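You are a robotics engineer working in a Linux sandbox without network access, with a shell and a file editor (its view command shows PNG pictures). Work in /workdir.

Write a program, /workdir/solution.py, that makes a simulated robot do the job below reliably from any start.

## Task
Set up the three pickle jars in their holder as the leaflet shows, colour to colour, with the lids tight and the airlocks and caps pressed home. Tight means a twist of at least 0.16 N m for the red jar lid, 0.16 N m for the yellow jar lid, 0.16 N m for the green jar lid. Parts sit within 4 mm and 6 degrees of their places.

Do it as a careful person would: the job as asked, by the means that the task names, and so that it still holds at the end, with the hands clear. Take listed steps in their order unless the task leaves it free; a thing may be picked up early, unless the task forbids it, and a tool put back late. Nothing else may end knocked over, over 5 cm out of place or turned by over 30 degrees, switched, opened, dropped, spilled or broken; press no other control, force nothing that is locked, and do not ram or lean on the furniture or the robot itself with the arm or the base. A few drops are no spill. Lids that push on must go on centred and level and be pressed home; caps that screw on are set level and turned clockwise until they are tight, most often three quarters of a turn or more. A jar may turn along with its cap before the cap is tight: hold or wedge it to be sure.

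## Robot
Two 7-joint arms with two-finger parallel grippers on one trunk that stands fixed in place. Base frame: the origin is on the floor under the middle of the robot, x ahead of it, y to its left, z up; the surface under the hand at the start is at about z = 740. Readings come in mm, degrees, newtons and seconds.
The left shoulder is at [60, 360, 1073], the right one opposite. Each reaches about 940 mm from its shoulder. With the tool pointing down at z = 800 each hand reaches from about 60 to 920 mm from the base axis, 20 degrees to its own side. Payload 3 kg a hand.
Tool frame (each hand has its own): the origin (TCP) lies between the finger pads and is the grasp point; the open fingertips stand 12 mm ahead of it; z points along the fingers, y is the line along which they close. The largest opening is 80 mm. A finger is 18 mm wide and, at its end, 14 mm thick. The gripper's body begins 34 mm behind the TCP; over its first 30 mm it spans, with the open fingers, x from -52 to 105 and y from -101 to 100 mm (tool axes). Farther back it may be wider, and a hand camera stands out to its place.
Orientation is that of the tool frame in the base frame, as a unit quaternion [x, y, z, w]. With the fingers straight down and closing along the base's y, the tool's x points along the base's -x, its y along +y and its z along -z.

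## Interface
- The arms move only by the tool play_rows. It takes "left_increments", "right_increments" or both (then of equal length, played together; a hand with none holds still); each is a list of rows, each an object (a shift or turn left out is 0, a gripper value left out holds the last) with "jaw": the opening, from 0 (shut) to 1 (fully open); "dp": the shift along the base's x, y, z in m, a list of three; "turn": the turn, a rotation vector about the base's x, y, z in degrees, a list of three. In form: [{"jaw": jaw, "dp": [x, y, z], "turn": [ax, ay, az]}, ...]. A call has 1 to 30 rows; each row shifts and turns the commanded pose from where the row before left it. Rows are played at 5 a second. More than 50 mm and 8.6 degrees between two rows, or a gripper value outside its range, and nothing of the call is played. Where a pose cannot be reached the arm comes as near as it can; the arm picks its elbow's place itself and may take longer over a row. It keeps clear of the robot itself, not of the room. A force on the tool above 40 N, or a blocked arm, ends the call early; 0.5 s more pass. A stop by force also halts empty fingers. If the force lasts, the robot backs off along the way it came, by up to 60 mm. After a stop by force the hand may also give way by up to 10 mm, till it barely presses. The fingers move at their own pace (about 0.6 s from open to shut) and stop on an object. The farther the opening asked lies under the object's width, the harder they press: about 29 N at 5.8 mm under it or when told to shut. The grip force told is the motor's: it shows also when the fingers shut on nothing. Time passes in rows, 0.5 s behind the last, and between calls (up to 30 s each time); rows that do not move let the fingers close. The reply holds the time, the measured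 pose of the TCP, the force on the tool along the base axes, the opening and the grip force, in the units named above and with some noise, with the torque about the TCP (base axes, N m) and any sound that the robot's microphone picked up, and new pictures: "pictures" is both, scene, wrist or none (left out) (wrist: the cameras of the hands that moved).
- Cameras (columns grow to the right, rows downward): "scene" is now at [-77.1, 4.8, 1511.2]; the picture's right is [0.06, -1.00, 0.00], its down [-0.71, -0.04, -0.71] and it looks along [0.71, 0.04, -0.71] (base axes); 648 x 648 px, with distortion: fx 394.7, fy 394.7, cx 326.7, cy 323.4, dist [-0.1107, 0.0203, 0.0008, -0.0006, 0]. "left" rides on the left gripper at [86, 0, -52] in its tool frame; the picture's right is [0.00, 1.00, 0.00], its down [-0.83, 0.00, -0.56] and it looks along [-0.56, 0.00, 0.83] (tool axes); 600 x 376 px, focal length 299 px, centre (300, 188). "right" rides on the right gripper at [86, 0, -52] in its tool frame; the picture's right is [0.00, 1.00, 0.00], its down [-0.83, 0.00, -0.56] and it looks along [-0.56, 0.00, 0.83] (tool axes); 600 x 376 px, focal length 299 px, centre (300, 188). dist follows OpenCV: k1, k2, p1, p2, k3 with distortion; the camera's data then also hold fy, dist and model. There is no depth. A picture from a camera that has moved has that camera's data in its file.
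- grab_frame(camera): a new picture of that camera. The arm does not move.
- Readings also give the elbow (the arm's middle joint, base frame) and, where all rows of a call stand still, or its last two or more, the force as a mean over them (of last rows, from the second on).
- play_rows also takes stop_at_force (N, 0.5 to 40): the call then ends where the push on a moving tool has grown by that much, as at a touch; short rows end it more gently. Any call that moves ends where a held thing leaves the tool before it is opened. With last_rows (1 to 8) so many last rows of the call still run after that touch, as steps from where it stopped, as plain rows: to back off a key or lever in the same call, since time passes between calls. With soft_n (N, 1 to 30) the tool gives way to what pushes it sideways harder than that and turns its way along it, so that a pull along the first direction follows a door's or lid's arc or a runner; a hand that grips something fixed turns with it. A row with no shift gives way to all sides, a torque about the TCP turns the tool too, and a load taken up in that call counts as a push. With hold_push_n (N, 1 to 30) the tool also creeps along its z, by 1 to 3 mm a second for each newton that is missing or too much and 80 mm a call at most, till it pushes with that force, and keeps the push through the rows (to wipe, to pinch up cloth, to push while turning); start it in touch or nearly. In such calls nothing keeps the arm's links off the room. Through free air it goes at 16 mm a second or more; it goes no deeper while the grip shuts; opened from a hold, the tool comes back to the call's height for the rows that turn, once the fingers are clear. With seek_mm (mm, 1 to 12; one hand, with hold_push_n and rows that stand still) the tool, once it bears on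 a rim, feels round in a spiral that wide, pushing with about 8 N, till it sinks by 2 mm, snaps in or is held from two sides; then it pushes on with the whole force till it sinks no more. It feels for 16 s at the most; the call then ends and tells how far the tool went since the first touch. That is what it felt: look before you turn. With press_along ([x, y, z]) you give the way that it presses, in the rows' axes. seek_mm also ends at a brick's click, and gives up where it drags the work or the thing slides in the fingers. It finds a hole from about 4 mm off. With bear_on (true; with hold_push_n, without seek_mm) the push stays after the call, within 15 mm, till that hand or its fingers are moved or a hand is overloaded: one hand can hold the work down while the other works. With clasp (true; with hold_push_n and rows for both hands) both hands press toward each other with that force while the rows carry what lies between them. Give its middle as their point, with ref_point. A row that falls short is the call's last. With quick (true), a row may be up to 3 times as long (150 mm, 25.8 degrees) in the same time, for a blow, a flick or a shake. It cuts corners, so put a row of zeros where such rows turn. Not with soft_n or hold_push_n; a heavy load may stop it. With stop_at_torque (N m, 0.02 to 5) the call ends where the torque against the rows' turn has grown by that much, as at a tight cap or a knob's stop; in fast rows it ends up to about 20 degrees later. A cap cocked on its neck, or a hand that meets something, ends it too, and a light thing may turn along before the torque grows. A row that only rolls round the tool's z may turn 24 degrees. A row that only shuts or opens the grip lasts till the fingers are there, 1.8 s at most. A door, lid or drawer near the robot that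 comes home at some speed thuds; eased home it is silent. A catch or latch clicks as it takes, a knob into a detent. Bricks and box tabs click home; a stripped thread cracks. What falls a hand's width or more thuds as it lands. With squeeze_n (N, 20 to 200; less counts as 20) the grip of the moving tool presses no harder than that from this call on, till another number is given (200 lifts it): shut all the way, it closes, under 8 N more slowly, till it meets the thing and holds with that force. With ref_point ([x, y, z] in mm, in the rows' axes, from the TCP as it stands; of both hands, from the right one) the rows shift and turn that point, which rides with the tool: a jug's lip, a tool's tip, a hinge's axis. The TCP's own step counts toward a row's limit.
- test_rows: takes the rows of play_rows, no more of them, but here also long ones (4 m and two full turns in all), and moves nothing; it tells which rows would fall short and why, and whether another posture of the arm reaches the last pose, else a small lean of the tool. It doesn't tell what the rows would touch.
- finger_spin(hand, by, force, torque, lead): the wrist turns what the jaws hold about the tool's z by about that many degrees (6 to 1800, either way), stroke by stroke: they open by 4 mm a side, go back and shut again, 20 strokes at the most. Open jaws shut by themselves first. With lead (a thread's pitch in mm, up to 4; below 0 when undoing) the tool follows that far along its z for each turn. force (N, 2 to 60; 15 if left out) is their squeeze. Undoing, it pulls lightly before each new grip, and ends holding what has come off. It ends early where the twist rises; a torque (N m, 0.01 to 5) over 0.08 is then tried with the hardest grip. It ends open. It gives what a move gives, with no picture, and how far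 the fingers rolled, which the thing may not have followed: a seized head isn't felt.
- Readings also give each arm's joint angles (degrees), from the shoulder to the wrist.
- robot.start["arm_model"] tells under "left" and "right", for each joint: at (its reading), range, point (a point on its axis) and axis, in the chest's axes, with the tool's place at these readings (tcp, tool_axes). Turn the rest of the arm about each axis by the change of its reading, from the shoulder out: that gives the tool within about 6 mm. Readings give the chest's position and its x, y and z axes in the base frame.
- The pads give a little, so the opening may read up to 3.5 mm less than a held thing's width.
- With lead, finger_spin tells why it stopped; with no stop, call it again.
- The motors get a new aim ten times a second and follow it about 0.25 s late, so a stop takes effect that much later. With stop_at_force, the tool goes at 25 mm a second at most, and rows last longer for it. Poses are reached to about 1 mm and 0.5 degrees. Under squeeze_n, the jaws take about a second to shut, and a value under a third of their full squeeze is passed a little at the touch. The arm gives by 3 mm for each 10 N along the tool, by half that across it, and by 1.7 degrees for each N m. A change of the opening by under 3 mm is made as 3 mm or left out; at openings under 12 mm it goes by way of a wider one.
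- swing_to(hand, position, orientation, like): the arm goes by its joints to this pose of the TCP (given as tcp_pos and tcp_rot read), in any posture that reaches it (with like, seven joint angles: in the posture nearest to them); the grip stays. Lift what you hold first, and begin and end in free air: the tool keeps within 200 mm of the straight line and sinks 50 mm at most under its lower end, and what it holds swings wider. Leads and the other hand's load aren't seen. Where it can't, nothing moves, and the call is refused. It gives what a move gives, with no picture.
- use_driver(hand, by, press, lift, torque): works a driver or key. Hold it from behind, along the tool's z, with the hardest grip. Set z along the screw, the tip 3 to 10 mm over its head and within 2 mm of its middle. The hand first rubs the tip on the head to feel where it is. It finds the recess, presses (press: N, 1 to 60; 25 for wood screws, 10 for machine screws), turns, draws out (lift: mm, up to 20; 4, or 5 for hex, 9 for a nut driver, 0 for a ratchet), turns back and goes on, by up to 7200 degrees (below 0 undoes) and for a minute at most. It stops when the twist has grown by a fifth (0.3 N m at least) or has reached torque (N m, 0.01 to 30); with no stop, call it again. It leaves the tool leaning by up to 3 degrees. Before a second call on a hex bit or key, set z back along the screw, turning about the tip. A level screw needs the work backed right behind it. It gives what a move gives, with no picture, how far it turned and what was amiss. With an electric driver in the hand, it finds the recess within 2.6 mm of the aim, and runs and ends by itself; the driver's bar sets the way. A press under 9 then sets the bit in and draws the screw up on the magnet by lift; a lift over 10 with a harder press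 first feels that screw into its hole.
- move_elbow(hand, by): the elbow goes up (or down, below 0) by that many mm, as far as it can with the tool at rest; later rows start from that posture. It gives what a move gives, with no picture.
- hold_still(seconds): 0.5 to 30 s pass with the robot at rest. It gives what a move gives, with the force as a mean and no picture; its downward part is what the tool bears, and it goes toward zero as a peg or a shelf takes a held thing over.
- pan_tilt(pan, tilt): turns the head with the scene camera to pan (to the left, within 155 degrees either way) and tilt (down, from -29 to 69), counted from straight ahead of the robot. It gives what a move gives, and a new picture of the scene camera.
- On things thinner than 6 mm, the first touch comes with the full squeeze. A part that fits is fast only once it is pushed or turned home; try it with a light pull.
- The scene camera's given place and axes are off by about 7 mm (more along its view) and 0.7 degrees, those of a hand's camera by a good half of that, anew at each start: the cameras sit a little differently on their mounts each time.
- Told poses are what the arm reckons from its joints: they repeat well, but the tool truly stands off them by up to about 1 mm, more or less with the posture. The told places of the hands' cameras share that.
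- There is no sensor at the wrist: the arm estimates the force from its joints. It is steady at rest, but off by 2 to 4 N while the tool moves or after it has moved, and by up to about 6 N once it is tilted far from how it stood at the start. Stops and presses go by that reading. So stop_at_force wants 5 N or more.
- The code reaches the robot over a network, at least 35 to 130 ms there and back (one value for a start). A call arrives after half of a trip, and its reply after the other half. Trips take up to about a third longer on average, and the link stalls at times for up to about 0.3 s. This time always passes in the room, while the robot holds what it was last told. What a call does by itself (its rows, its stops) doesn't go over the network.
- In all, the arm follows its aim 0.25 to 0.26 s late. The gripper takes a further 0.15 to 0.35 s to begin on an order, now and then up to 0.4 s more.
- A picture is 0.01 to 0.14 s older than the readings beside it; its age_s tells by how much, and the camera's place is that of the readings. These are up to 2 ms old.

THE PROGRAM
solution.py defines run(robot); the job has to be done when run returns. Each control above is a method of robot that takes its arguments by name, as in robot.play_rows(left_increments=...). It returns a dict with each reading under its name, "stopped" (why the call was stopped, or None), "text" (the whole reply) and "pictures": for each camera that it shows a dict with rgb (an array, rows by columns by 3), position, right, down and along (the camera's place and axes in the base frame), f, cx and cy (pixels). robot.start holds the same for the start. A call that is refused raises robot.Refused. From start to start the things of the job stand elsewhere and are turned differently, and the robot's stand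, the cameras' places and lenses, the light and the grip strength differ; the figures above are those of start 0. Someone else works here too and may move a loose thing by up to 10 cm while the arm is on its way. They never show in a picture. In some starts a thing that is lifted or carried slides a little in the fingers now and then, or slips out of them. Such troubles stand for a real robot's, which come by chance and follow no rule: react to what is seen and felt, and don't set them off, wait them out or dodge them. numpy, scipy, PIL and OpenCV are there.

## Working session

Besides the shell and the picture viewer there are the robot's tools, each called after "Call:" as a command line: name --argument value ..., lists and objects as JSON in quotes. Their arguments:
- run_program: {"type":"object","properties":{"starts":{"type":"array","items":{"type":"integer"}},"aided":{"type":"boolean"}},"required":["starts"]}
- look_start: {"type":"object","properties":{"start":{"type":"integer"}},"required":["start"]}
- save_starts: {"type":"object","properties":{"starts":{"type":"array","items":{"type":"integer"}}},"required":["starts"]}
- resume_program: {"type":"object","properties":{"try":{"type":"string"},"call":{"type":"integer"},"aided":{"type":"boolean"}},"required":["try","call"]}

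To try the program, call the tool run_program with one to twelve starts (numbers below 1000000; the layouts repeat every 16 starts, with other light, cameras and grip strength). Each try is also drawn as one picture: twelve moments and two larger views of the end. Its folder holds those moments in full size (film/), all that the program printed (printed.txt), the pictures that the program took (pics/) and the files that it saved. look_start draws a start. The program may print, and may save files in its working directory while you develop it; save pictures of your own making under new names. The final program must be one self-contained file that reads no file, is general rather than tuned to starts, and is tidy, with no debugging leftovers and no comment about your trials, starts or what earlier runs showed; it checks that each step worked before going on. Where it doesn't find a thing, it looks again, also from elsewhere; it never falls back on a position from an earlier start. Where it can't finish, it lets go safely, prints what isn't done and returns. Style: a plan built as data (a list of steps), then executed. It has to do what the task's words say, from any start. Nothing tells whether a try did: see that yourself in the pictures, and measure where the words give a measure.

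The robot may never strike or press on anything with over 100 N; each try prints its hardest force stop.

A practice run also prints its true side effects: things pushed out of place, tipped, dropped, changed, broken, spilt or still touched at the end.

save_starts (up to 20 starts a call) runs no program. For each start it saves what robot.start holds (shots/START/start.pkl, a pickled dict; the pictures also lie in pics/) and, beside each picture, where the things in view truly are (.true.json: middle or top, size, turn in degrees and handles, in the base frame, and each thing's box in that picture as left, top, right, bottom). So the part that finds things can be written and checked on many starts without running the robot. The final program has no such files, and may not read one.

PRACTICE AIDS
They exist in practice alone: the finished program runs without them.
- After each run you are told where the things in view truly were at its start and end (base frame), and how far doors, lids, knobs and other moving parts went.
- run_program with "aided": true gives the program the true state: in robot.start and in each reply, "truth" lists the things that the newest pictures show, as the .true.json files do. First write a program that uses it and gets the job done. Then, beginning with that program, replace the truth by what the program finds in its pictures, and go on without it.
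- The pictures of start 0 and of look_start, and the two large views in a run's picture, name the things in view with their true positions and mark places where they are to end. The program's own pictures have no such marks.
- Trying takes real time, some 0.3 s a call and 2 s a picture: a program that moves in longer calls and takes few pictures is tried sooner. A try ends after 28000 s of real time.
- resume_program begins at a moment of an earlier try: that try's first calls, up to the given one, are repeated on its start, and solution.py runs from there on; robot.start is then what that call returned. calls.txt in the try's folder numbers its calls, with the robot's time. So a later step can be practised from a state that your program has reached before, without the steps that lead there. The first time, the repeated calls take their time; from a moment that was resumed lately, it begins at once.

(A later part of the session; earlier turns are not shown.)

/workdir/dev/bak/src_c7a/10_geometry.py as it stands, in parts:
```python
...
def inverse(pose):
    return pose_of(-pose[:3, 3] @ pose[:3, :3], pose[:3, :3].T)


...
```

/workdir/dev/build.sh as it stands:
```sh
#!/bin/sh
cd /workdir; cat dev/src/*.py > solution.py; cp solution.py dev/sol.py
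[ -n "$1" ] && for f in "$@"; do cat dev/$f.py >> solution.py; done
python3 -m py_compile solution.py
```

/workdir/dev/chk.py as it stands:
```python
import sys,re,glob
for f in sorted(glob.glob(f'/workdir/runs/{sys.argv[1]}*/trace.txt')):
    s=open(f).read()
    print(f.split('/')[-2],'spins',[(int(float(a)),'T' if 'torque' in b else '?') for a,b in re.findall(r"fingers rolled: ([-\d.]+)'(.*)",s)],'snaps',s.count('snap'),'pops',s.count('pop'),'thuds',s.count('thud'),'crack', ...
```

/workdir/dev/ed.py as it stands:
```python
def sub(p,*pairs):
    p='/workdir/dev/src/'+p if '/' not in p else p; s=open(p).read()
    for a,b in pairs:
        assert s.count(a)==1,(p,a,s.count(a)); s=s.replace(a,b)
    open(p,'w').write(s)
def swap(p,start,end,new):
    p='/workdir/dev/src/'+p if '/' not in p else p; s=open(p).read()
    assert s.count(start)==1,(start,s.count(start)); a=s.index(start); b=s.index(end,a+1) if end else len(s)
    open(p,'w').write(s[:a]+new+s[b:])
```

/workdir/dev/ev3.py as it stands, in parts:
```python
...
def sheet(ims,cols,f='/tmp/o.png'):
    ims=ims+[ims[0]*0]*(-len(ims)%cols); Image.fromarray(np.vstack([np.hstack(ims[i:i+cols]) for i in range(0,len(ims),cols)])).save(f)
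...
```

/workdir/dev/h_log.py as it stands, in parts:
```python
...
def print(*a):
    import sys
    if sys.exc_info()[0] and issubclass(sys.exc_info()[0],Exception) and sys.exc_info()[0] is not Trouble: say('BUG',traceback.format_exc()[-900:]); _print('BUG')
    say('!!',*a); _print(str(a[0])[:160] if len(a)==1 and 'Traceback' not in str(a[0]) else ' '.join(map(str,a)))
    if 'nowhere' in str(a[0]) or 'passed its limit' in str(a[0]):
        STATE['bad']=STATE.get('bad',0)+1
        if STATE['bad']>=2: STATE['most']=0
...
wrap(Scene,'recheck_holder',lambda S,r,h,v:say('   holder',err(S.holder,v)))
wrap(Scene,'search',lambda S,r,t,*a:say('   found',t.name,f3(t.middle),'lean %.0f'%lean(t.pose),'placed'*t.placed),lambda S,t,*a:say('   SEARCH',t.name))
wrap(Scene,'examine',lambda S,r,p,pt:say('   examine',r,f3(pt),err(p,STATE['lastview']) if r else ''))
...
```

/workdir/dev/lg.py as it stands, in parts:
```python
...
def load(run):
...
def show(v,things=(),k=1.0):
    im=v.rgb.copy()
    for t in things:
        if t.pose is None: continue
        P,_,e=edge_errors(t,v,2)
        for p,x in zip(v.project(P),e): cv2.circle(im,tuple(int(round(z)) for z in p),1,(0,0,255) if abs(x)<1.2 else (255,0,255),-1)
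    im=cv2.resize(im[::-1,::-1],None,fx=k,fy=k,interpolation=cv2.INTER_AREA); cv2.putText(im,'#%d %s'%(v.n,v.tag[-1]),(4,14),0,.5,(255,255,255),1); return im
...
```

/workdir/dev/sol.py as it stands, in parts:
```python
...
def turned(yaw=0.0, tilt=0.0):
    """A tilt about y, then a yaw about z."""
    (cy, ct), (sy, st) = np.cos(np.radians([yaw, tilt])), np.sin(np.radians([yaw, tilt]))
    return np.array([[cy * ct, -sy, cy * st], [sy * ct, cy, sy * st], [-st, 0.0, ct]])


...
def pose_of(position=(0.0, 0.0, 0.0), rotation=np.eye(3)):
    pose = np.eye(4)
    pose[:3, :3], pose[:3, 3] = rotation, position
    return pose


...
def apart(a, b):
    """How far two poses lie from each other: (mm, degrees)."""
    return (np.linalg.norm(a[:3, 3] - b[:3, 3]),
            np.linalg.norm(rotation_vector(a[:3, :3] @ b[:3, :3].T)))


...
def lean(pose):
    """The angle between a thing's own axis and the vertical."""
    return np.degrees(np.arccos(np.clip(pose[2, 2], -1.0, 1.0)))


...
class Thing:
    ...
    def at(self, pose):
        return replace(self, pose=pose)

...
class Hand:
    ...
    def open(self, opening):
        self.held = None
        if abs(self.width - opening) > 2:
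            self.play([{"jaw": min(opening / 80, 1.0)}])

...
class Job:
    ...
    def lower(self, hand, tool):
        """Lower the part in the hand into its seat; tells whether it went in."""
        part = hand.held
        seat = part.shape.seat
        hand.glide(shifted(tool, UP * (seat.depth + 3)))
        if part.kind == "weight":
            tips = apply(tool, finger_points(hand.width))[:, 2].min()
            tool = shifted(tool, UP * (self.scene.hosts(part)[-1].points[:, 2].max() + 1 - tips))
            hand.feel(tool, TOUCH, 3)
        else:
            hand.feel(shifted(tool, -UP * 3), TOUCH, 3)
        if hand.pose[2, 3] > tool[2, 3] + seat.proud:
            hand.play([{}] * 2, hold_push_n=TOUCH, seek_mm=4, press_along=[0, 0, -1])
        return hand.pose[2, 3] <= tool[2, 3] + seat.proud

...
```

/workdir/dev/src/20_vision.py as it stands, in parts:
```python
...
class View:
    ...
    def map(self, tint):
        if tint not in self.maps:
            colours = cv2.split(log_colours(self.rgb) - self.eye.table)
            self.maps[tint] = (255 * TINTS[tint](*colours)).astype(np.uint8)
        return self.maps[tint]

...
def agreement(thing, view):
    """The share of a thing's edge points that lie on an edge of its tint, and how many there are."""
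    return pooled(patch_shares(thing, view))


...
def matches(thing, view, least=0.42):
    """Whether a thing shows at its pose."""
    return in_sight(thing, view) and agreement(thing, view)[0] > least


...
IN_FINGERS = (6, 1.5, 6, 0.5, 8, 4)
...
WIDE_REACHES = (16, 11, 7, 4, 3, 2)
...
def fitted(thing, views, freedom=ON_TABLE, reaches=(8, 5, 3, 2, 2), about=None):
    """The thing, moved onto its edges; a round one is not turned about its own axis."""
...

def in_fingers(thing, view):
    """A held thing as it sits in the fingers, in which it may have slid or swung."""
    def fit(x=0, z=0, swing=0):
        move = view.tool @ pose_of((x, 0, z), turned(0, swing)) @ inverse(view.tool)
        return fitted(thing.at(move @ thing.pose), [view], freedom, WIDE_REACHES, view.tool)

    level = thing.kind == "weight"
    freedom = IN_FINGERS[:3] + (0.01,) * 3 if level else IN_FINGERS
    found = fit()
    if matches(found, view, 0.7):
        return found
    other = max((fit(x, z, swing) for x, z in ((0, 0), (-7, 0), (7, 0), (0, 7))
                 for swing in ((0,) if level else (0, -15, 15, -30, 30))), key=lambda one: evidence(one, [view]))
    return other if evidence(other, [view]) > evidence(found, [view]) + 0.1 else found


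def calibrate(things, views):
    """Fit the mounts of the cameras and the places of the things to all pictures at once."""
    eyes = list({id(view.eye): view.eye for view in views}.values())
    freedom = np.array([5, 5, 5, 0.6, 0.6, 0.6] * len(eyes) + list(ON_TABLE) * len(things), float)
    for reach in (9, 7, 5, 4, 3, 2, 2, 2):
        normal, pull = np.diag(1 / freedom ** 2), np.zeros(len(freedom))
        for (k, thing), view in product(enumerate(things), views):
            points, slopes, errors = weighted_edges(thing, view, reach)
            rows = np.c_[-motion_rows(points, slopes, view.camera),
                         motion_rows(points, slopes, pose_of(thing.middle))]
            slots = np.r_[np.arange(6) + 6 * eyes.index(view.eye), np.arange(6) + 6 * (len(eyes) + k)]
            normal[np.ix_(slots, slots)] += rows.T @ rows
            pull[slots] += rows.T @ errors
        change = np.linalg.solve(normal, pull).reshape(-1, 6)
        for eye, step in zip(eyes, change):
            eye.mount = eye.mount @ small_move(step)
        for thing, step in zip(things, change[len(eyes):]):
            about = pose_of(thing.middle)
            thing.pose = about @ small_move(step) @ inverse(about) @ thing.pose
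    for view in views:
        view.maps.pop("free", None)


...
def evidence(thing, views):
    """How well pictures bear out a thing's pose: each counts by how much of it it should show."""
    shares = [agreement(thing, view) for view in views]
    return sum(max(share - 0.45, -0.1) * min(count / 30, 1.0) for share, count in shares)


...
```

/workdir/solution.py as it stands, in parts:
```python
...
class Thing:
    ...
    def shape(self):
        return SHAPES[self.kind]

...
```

```bash
cd /workdir; sed -n 64,112p runs/036_start2004/trace.txt | cut -c1-170; sed -n 193,215p runs/036_start2000/trace.txt | cut -c1-160; cd dev; python3 - <<'E'
from lg import *
V=[v for v in load('036_start2000') if v.n in (445,452,461)]
W=[v for v in load('036_start2004') if 305<v.n<322]
print([(v.n,v.tag[-1]) for v in W])
sheet([show(v,[in_fingers(v.T[v.held],v)]) for v in V]+[show(v,[v.T[v.held]] if v.held else []) for v in W][:3],3)
E
```

```text
 327.3 #229    SEARCH red airlock
 336.4 #233     elbow left [-92.9, 328.9, 1360.0]
 370.8 #251     elbow right [349.0, -297.0, 1212.0]
 376.4 #258    review lost ['red airlock']
 376.4 #258    examine True (800.3,-51.2,756.0) red airlock ag 0.95/138 at (799.8,-51.6,756.0)
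 376.4 #258    found red airlock (799.8,-51.6,756.0) lean 90 
 376.4 #258   take yellow weight (744.9,171.3,753.5) left slant 5 skew 0 cost 14.9 
 396.2 #266    recheck True yellow weight ag 0.88/120 at (743.5,171.6,753.5)
 400.3 #268     feel 8.0 free (-0.4,-0.1,-0.3) z 766.4
 401.4 #269     shut 13.0 43.4
 407.1 #275    grasp yellow weight ag 0.86/78 at (636.3,123.8,890.2) change (-0.5,-0.3,0.0) (-0.0,-0.0,-0.0)
 407.1 #275    holder holder ag 0.26/94 at (637.7,124.4,757.0)
 407.1 #275    lined yellow jar ag 0.98/92 at (637.3,124.5,808.0) off (0.9,0.7) z 859.5
 410.3 #277     feel 8.0 free (-0.4,-0.1,0.3) z 881.1
 412.4 #280    shows True yellow weight ag 0.54/116 at (635.5,126.0,845.6)
 412.4 #280    seated yellow weight ag 0.16/118 at (637.2,124.5,846.5) fast True
 412.4 #280 STEP put a weight into the red jar
 412.4 #280   take red weight (534.6,49.3,753.5) left slant 10 skew 0 cost 0.5 
 420.2 #284    recheck True red weight ag 0.95/111 at (535.9,48.5,753.5)
 424.3 #286     feel 8.0 free (-0.5,-0.6,0.4) z 767.8
 425.5 #287     shut 12.8 43.1
 431.9 #293    grasp red weight ag 0.82/100 at (640.3,219.0,882.5) change (1.7,-0.5,7.8) (-0.0,0.0,0.0)
 431.9 #293    holder holder ag 0.91/257 at (637.3,124.4,757.0)
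 432.9 #295    grasp red weight ag 0.71/99 at (640.0,219.0,890.1) change (-0.2,0.1,-0.2) (-0.0,0.0,0.0)
 432.9 #295    holder holder ag 0.92/248 at (637.4,124.6,757.0)
 432.9 #295    lined red jar ag 1.00/107 at (640.1,219.4,808.0) off (0.1,0.5) z 868.6
 436.6 #297     feel 8.0 free (-0.1,0.0,0.3) z 881.7
 438.6 #300    shows True red weight ag 0.53/120 at (641.2,219.0,845.1)
 438.6 #300    seated red weight ag 0.53/120 at (640.1,219.4,846.5) fast True
 438.6 #300 STEP put a weight into the green jar
 438.6 #300   take green weight (594.3,339.2,753.5) left slant 0 skew 0 cost 0.3 
 442.9 #304    recheck True green weight ag 0.69/120 at (595.0,338.3,753.5)
 447.1 #306     feel 8.0 free (0.4,0.3,-0.4) z 765.6
 448.3 #307     shut 13.0 43.2
 455.5 #313    grasp green weight ag 0.48/77 at (636.1,30.5,889.4) change (-0.5,0.4,-0.5) (0.0,0.0,0.0)
 455.5 #313    holder holder ag 0.84/291 at (637.4,123.8,757.0)
 455.5 #313    lined green jar ag 0.58/99 at (636.0,29.0,808.0) off (-0.1,-1.5) z 858.1
 458.6 #315     feel 8.0 free (-0.3,0.4,-0.7) z 879.4
 459.9 #316     STOP play_rows stopped in row 1 (left hand): the force on the tool passed its limit at 40 N (the readings are from after the stop); the commanded pose is 
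 460.8 #318    shows True green weight ag 0.19/120 at (636.2,29.6,846.4)
 460.8 #318    seated green weight ag 0.18/120 at (636.0,29.0,846.5) fast True
 460.8 #318 STEP screw the yellow lid on tight
 460.8 #318   take yellow lid (469.8,184.9,749.5) left slant 0 skew 0 cost 0.7 
 467.6 #323    recheck True yellow lid ag 0.99/190 at (470.2,184.8,749.5)
 471.9 #325     feel 8.0 free (-0.2,0.0,-0.0) z 753.5
 473.5 #326     shut 57.9 42.9
 479.6 #332    grasp yellow lid ag 0.98/165 at (636.6,124.0,887.6) change (-0.1,0.1,-1.2) (0.0,-0.2,-0.0)
 479.6 #332    holder holder ag 0.97/218 at (637.4,124.2,757.0)
 479.6 #332    lined yellow jar ag 0.00/0 at (637.0,124.3,808.0) off (0.4,0.3) z 867.3
 873.8 #461 !! press the yellow cap onto its airlock: the yellow cap could not be lined up with its seat
 873.8 #461 STEP press the yellow cap onto its airlock
 881.5 #466    grasp yellow cap ag 0.94/49 at (580.3,183.1,779.3) change (2.6,0.2,-2.7) (-0.0,-4.2,-0.0)
 885.5 #468     feel 8.0 touch (-0.7,-0.9,3.5) z 753.5
 887.5 #471    recheck True yellow cap ag 0.99/120 at (579.3,182.2,746.5)
 887.5 #471   take yellow cap (579.3,182.2,746.5) left slant 0 skew 0 cost 0.5 
 891.7 #476    recheck True yellow cap ag 0.98/120 at (579.2,181.9,746.5)
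 895.8 #478     feel 8.0 free (0.1,0.5,-0.2) z 753.3
 897.0 #479     shut 37.1 38.0
 904.0 #485    grasp yellow cap ag 0.98/49 at (562.0,-13.0,966.1) change (-2.9,0.5,4.0) (0.3,7.8,-0.0)
 904.0 #485    holder holder ag 0.80/182 at (563.3,-9.5,757.0)
 907.5 #490    grasp yellow cap ag 0.96/48 at (563.6,-8.6,971.3) change (1.0,0.1,-1.8) (0.0,-3.5,-0.0)
 907.5 #490    holder holder ag 0.81/170 at (563.4,-9.5,757.0)
 908.6 #492    grasp yellow cap ag 0.83/54 at (564.1,-10.2,970.9) change (0.7,-0.3,-0.8) (0.0,-1.2,-0.0)
 908.6 #492    holder holder ag 0.82/173 at (563.1,-9.1,757.0)
 908.6 #492    lined yellow airlock ag 0.02/91 at (563.4,-10.1,908.0) off (-0.7,-0.1) z 958.0
 911.9 #494     feel 8.0 free (-0.0,0.0,3.1) z 958.1
 914.5 #495     ['heard: snap']
 914.5 #495     feel 16.0 touch (0.3,-0.6,26.6) z 956.7
 916.7 #498    seated yellow cap ag 0.97/120 at (563.4,-10.1,949.8) fast True
 916.7 #498 STEP press the red cap onto its airlock
 916.7 #498   take red cap (442.6,-212.0,746.5) right slant 0 skew 0 cost 0.4 
 928.8 #506     elbow right [-19.1, -311.0, 1386.0]
[(313, 'regard'), (318, 'let_go')]
```

View /tmp/o.png

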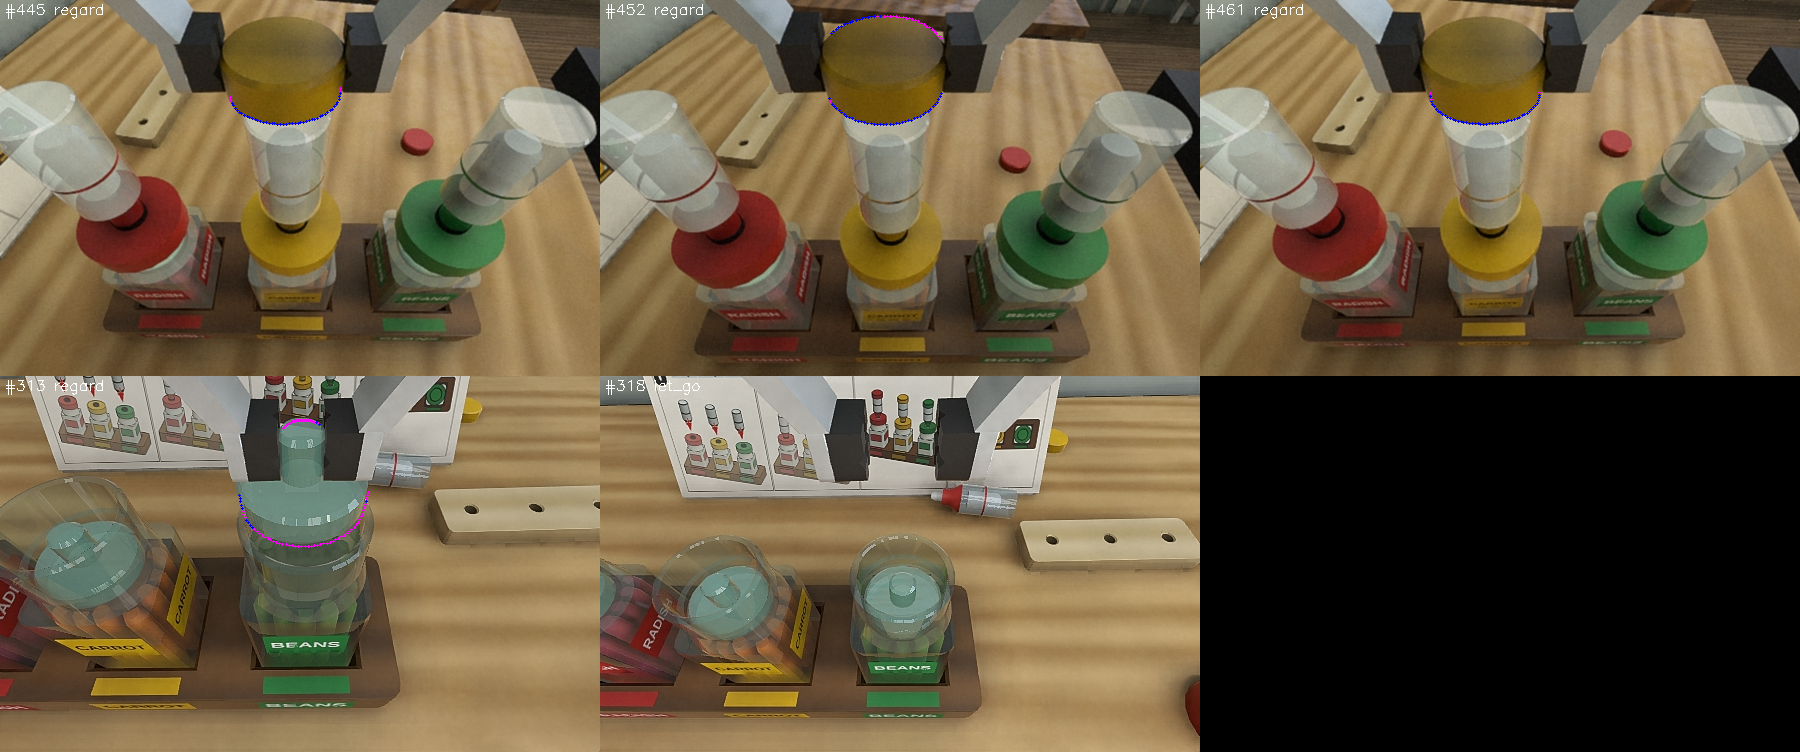

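```bash
cd /workdir/dev; cp sol.py /tmp/sol_old.py; cat > /tmp/e.py <<'E'
import sys; sys.path.insert(0,'/workdir/dev')
from ed import *
sub('20_vision.py',('''    return other if evidence(other, [view]) > evidence(found, [view]) + 0.1 else found
''','''    more_edges = np.prod(agreement(other, view)) > np.prod(agreement(found, view))
    return other if more_edges and evidence(other, [view]) > evidence(found, [view]) + 0.1 else found
'''))
sub('70_job.py',('points[:, 2].max() + 1 - tips','points[:, 2].max() + 2.5 - tips'))
E
python3 /tmp/e.py; cd ..; sh dev/build.sh h_log; cd dev; cat > ev40.py <<'E'
from lg import *
import sol,re
src=open('/tmp/sol_old.py').read(); a=src.index('def in_fingers(thing'); b=src.index('def calibrate')
exec(src[a:b].replace('def in_fingers','def old_fingers'),sol.__dict__)
n=0
for f in sorted(glob.glob('/workdir/runs/02[4-8]*/log.pkl')+glob.glob('/workdir/runs/036*/log.pkl')):
    r=f.split('/')[-2]
    for v in load(r):
        if v.tag[-1]!='regard': continue
        t=v.T[v.held]; n+=1
        if matches(fitted(t,[v],IN_FINGERS,WIDE_REACHES,v.tool),v,0.75): continue
        a,b=sol.old_fingers(t,v),sol.in_fingers(t,v)
        if apart(a.pose,b.pose)[0]>0.3:
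            c=[x for x in v.truth or [] if x['name'].split()[-1]==t.kind and (t.kind=='weight' or x['name'].startswith(t.colour))]
            e=lambda u:min([(round(np.linalg.norm(u.middle-x['centre']),1),x['tilt']) for x in c],default=None)
            print(r,v.n,t.name,'old',np.round(agreement(a,v),2),e(a),'lean %.0f'%lean(a.pose),'new',np.round(agreement(b,v),2),e(b),'lean %.0f'%lean(b.pose))
print(n)
E
timeout 560 python3 ev40.py | sed 's/np.float64//g'
```

```text
027_start144 611 yellow cap old [ 0.98 50.  ] ((7.4), 9) lean 1 new [ 0.61 80.  ] ((1.2), 9) lean 8
036_start2000 445 yellow cap old [ 0.92 49.  ] None lean 8 new [ 0.66 82.  ] None lean 0
036_start2000 454 yellow cap old [ 0.96 48.  ] None lean 7 new [ 0.59 82.  ] None lean 1
036_start2000 461 yellow cap old [ 0.94 50.  ] None lean 8 new [ 0.68 80.  ] None lean 1
605
```

```bash
cd /workdir/dev; cp sol.py /tmp/sol_old.py; cat > /tmp/e.py <<'E'
import sys; sys.path.insert(0,'/workdir/dev')
from ed import *
swap('20_vision.py','def in_fingers(','def calibrate','''def in_fingers(thing, view):
    """A held thing as it sits in the fingers, in which it may have slid or swung."""
    def fit(x=0, z=0, swing=0, reaches=WIDE_REACHES):
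        move = view.tool @ pose_of((x, 0, z), turned(0, swing)) @ inverse(view.tool)
        return fitted(thing.at(move @ thing.pose), [view], freedom, reaches, view.tool)

    def edges_met(one):
        return np.prod(agreement(one, view))

    level = thing.kind == "weight"
    freedom = IN_FINGERS[:3] + (0.01,) * 3 if level else IN_FINGERS
    found = max(fit(), fit(reaches=(5, 3, 2, 2)), key=edges_met)
    if matches(found, view, 0.7):
        return found
    other = max((fit(x, z, swing) for x, z in ((0, 0), (-7, 0), (7, 0), (0, 7))
                 for swing in ((0,) if level else (0, -15, 15, -30, 30))), key=lambda one: evidence(one, [view]))
    better = edges_met(other) > edges_met(found) and evidence(other, [view]) > evidence(found, [view]) + 0.1
    return other if better else found


''')
E
python3 /tmp/e.py; cd ..; sh dev/build.sh h_log; cd dev; sed -i '/if matches(fitted(t/d; s/apart(a.pose,b.pose)\[0\]>0.3/np.linalg.norm(a.middle-b.middle)>1.0/' ev40.py; timeout 570 python3 ev40.py | sed 's/np.float64//g'
```

```text
025_start118 364 green airlock old [  0.83 206.  ] ((2.3), 1) lean 1 new [  0.74 206.  ] ((3.4), 1) lean 3
025_start123 119 red airlock old [6.0e-02 8.7e+01] ((28.1), 100) lean 90 new [7.0e-02 8.7e+01] ((29.1), 100) lean 90
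026_start132 119 yellow airlock old [2.00e-02 1.87e+02] ((14.8), 90) lean 93 new [2.00e-02 1.95e+02] ((16.3), 90) lean 90
027_start146 193 yellow weight old [ 0.46 70.  ] ((2.0), 0) lean 0 new [ 0.57 65.  ] ((1.2), 0) lean 0
605
```

```bash
cd /workdir/dev; cat > /tmp/a.py <<'E'
import sys; sys.path.insert(0,'/workdir/dev')
from lg import *
ims=[]
for v in load('036_start2000'):
    if v.n in (445,485):
        t=v.T[v.held]; print(v.n,'start',np.round(agreement(t,v),2))
        for re in ((2,),(2,2,2),(3,2,2),(5,),(5,3),(5,3,2,2),(16,),(16,11),WIDE_REACHES):
            f=fitted(t,[v],IN_FINGERS,re,v.tool); print('  ',re,np.round(agreement(f,v),2),(f.middle-t.middle).round(1),'%.1f'%lean(f.pose))
        ims+=[cv2.resize(show(v,[t])[:150,180:400],None,fx=2.5,fy=2.5),cv2.resize(cv2.cvtColor(v.map('yellow')[::-1,::-1][:150,180:400].copy(),cv2.COLOR_GRAY2RGB),None,fx=2.5,fy=2.5)]
sheet(ims,2)
E
python3 /tmp/a.py
```

```text
445 start [ 0.28 81.  ]
   (2,) [ 0.62 82.  ] [ 0.8 -0.9 -0.5] 1.0
   (2, 2, 2) [ 0.66 82.  ] [ 0.9 -0.2 -0. ] 0.2
   (3, 2, 2) [ 0.66 82.  ] [ 0.9 -0.2  0. ] 0.3
   (5,) [ 0.63 83.  ] [ 0.9 -1.  -0.5] 1.0
   (5, 3) [ 0.65 82.  ] [ 0.9 -0.4 -0.1] 0.1
   (5, 3, 2, 2) [ 0.66 82.  ] [ 0.9 -0.2  0. ] 0.3
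   (16,) [ 0.6 83. ] [ 0.9 -1.1 -0.6] 1.1
   (16, 11) [ 0.63 83.  ] [ 0.9 -0.8 -0.4] 0.7
   (16, 11, 7, 4, 3, 2) [ 0.66 82.  ] [ 0.9 -0.2  0. ] 0.3
485 start [ 0.26 82.  ]
   (2,) [ 0.52 82.  ] [ 0.1 -0.6 -0.2] 0.6
   (2, 2, 2) [ 0.52 82.  ] [ 0.2 -0.5 -0. ] 0.6
   (3, 2, 2) [ 0.52 82.  ] [ 0.2 -0.5 -0. ] 0.6
   (5,) [ 0.52 82.  ] [ 0.1 -0.7 -0.3] 0.7
   (5, 3) [ 0.52 82.  ] [ 0.2 -0.5 -0. ] 0.6
   (5, 3, 2, 2) [ 0.52 82.  ] [ 0.2 -0.5 -0. ] 0.5
   (16,) [ 0.52 82.  ] [ 0.1 -0.7 -0.3] 0.7
   (16, 11) [ 0.52 82.  ] [ 0.1 -0.6 -0.1] 0.6
   (16, 11, 7, 4, 3, 2) [ 0.52 82.  ] [ 0.2 -0.5 -0. ] 0.6
```

View /tmp/o.png

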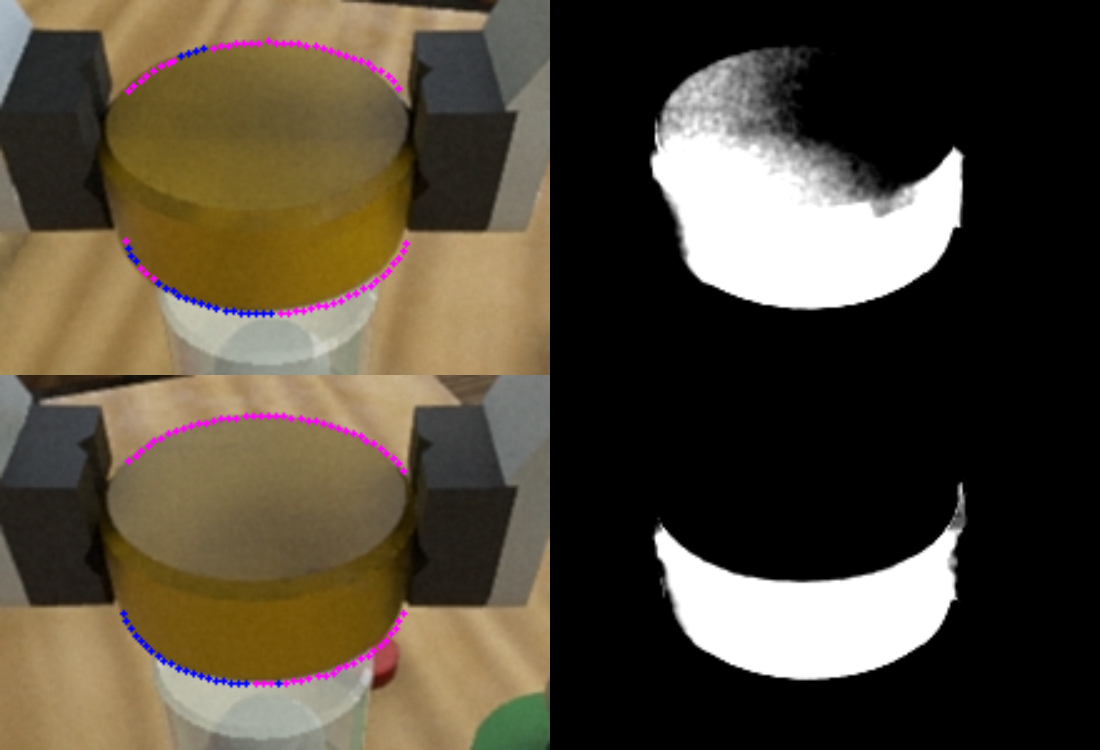

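```bash
cd /workdir/dev; cp bak/solution_c9_plain.py /tmp/sol_old.py; cat > /tmp/e.py <<'E'
import sys; sys.path.insert(0,'/workdir/dev')
from ed import *
swap('20_vision.py','def in_fingers(','def calibrate','''def in_fingers(thing, view):
    """A held thing as it sits in the fingers, in which it may have slid or swung."""
    def fit(x=0, z=0, swing=0):
        move = view.tool @ pose_of((x, 0, z), turned(0, swing)) @ inverse(view.tool)
        return fitted(thing.at(move @ thing.pose), [view], freedom, WIDE_REACHES, view.tool)

    level = thing.kind == "weight"
    freedom = IN_FINGERS[:3] + (0.01,) * 3 if level else IN_FINGERS
    found = fit()
    if matches(found, view, 0.7):
        return found
    other = max((fit(x, z, swing) for x, z in ((0, 0), (-7, 0), (7, 0), (0, 7))
                 for swing in ((0,) if level else (0, -15, 15, -30, 30))), key=lambda one: evidence(one, [view]))
    more_edges = np.prod(agreement(other, view)) > 1.25 * np.prod(agreement(found, view))
    return other if more_edges and evidence(other, [view]) > evidence(found, [view]) + 0.1 else found


''')
E
python3 /tmp/e.py; cd ..; sh dev/build.sh h_log; cd dev; sed -i 's/np.linalg.norm(a.middle-b.middle)>1.0/np.linalg.norm(a.middle-b.middle)>0.5/' ev40.py; timeout 570 python3 ev40.py | sed 's/np.float64//g'
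```

```text
025_start118 364 green airlock old [  0.83 206.  ] ((2.3), 1) lean 1 new [  0.7 205. ] ((3.3), 1) lean 3
027_start144 521 red airlock old [  0.83 200.  ] ((1.2), 1) lean 0 new [  0.68 200.  ] ((1.5), 1) lean 1
027_start144 606 yellow cap old [ 1. 48.] ((7.2), 0) lean 9 new [ 0.51 80.  ] ((2.0), 0) lean 1
027_start144 611 yellow cap old [ 0.98 50.  ] ((7.4), 9) lean 1 new [ 0.61 80.  ] ((1.2), 9) lean 8
036_start2000 445 yellow cap old [ 0.92 49.  ] None lean 8 new [ 0.66 82.  ] None lean 0
036_start2000 454 yellow cap old [ 0.96 48.  ] None lean 7 new [ 0.59 82.  ] None lean 1
036_start2000 461 yellow cap old [ 0.94 50.  ] None lean 8 new [ 0.68 80.  ] None lean 1
036_start2000 485 yellow cap old [ 0.98 49.  ] None lean 8 new [ 0.52 82.  ] None lean 1
036_start2006 394 green airlock old [  0.8 206. ] None lean 1 new [  0.66 207.  ] None lean 2
605
```

```bash
cd /workdir/dev; cat > /tmp/e.py <<'E'
import sys; sys.path.insert(0,'/workdir/dev')
from ed import *
sub('20_vision.py',('''    more_edges = np.prod(agreement(other, view)) > 1.25 * np.prod(agreement(found, view))
    return other if more_edges and evidence(other, [view]) > evidence(found, [view]) + 0.1 else found
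''','''    if thing.shape.disc and np.prod(agreement(other, view)) < 1.25 * np.prod(agreement(found, view)):
        return found               # the other pose meets no more edges; it only excuses those lost in a glint
    return other if evidence(other, [view]) > evidence(found, [view]) + 0.1 else found
'''))
E
python3 /tmp/e.py; cd ..; sh dev/build.sh; python3 -c "import solution"; awk 'length>120' solution.py | wc -l; grep -nE "open\(['\"]|pickle\.|truth|STATE" solution.py | head; cp solution.py dev/bak/solution_c9b_plain.py; cp -r dev/src dev/bak/src_c9b; md5sum solution.py
```

```text
0
e36477d7741d009c0d2032f191cfc816  solution.py
```

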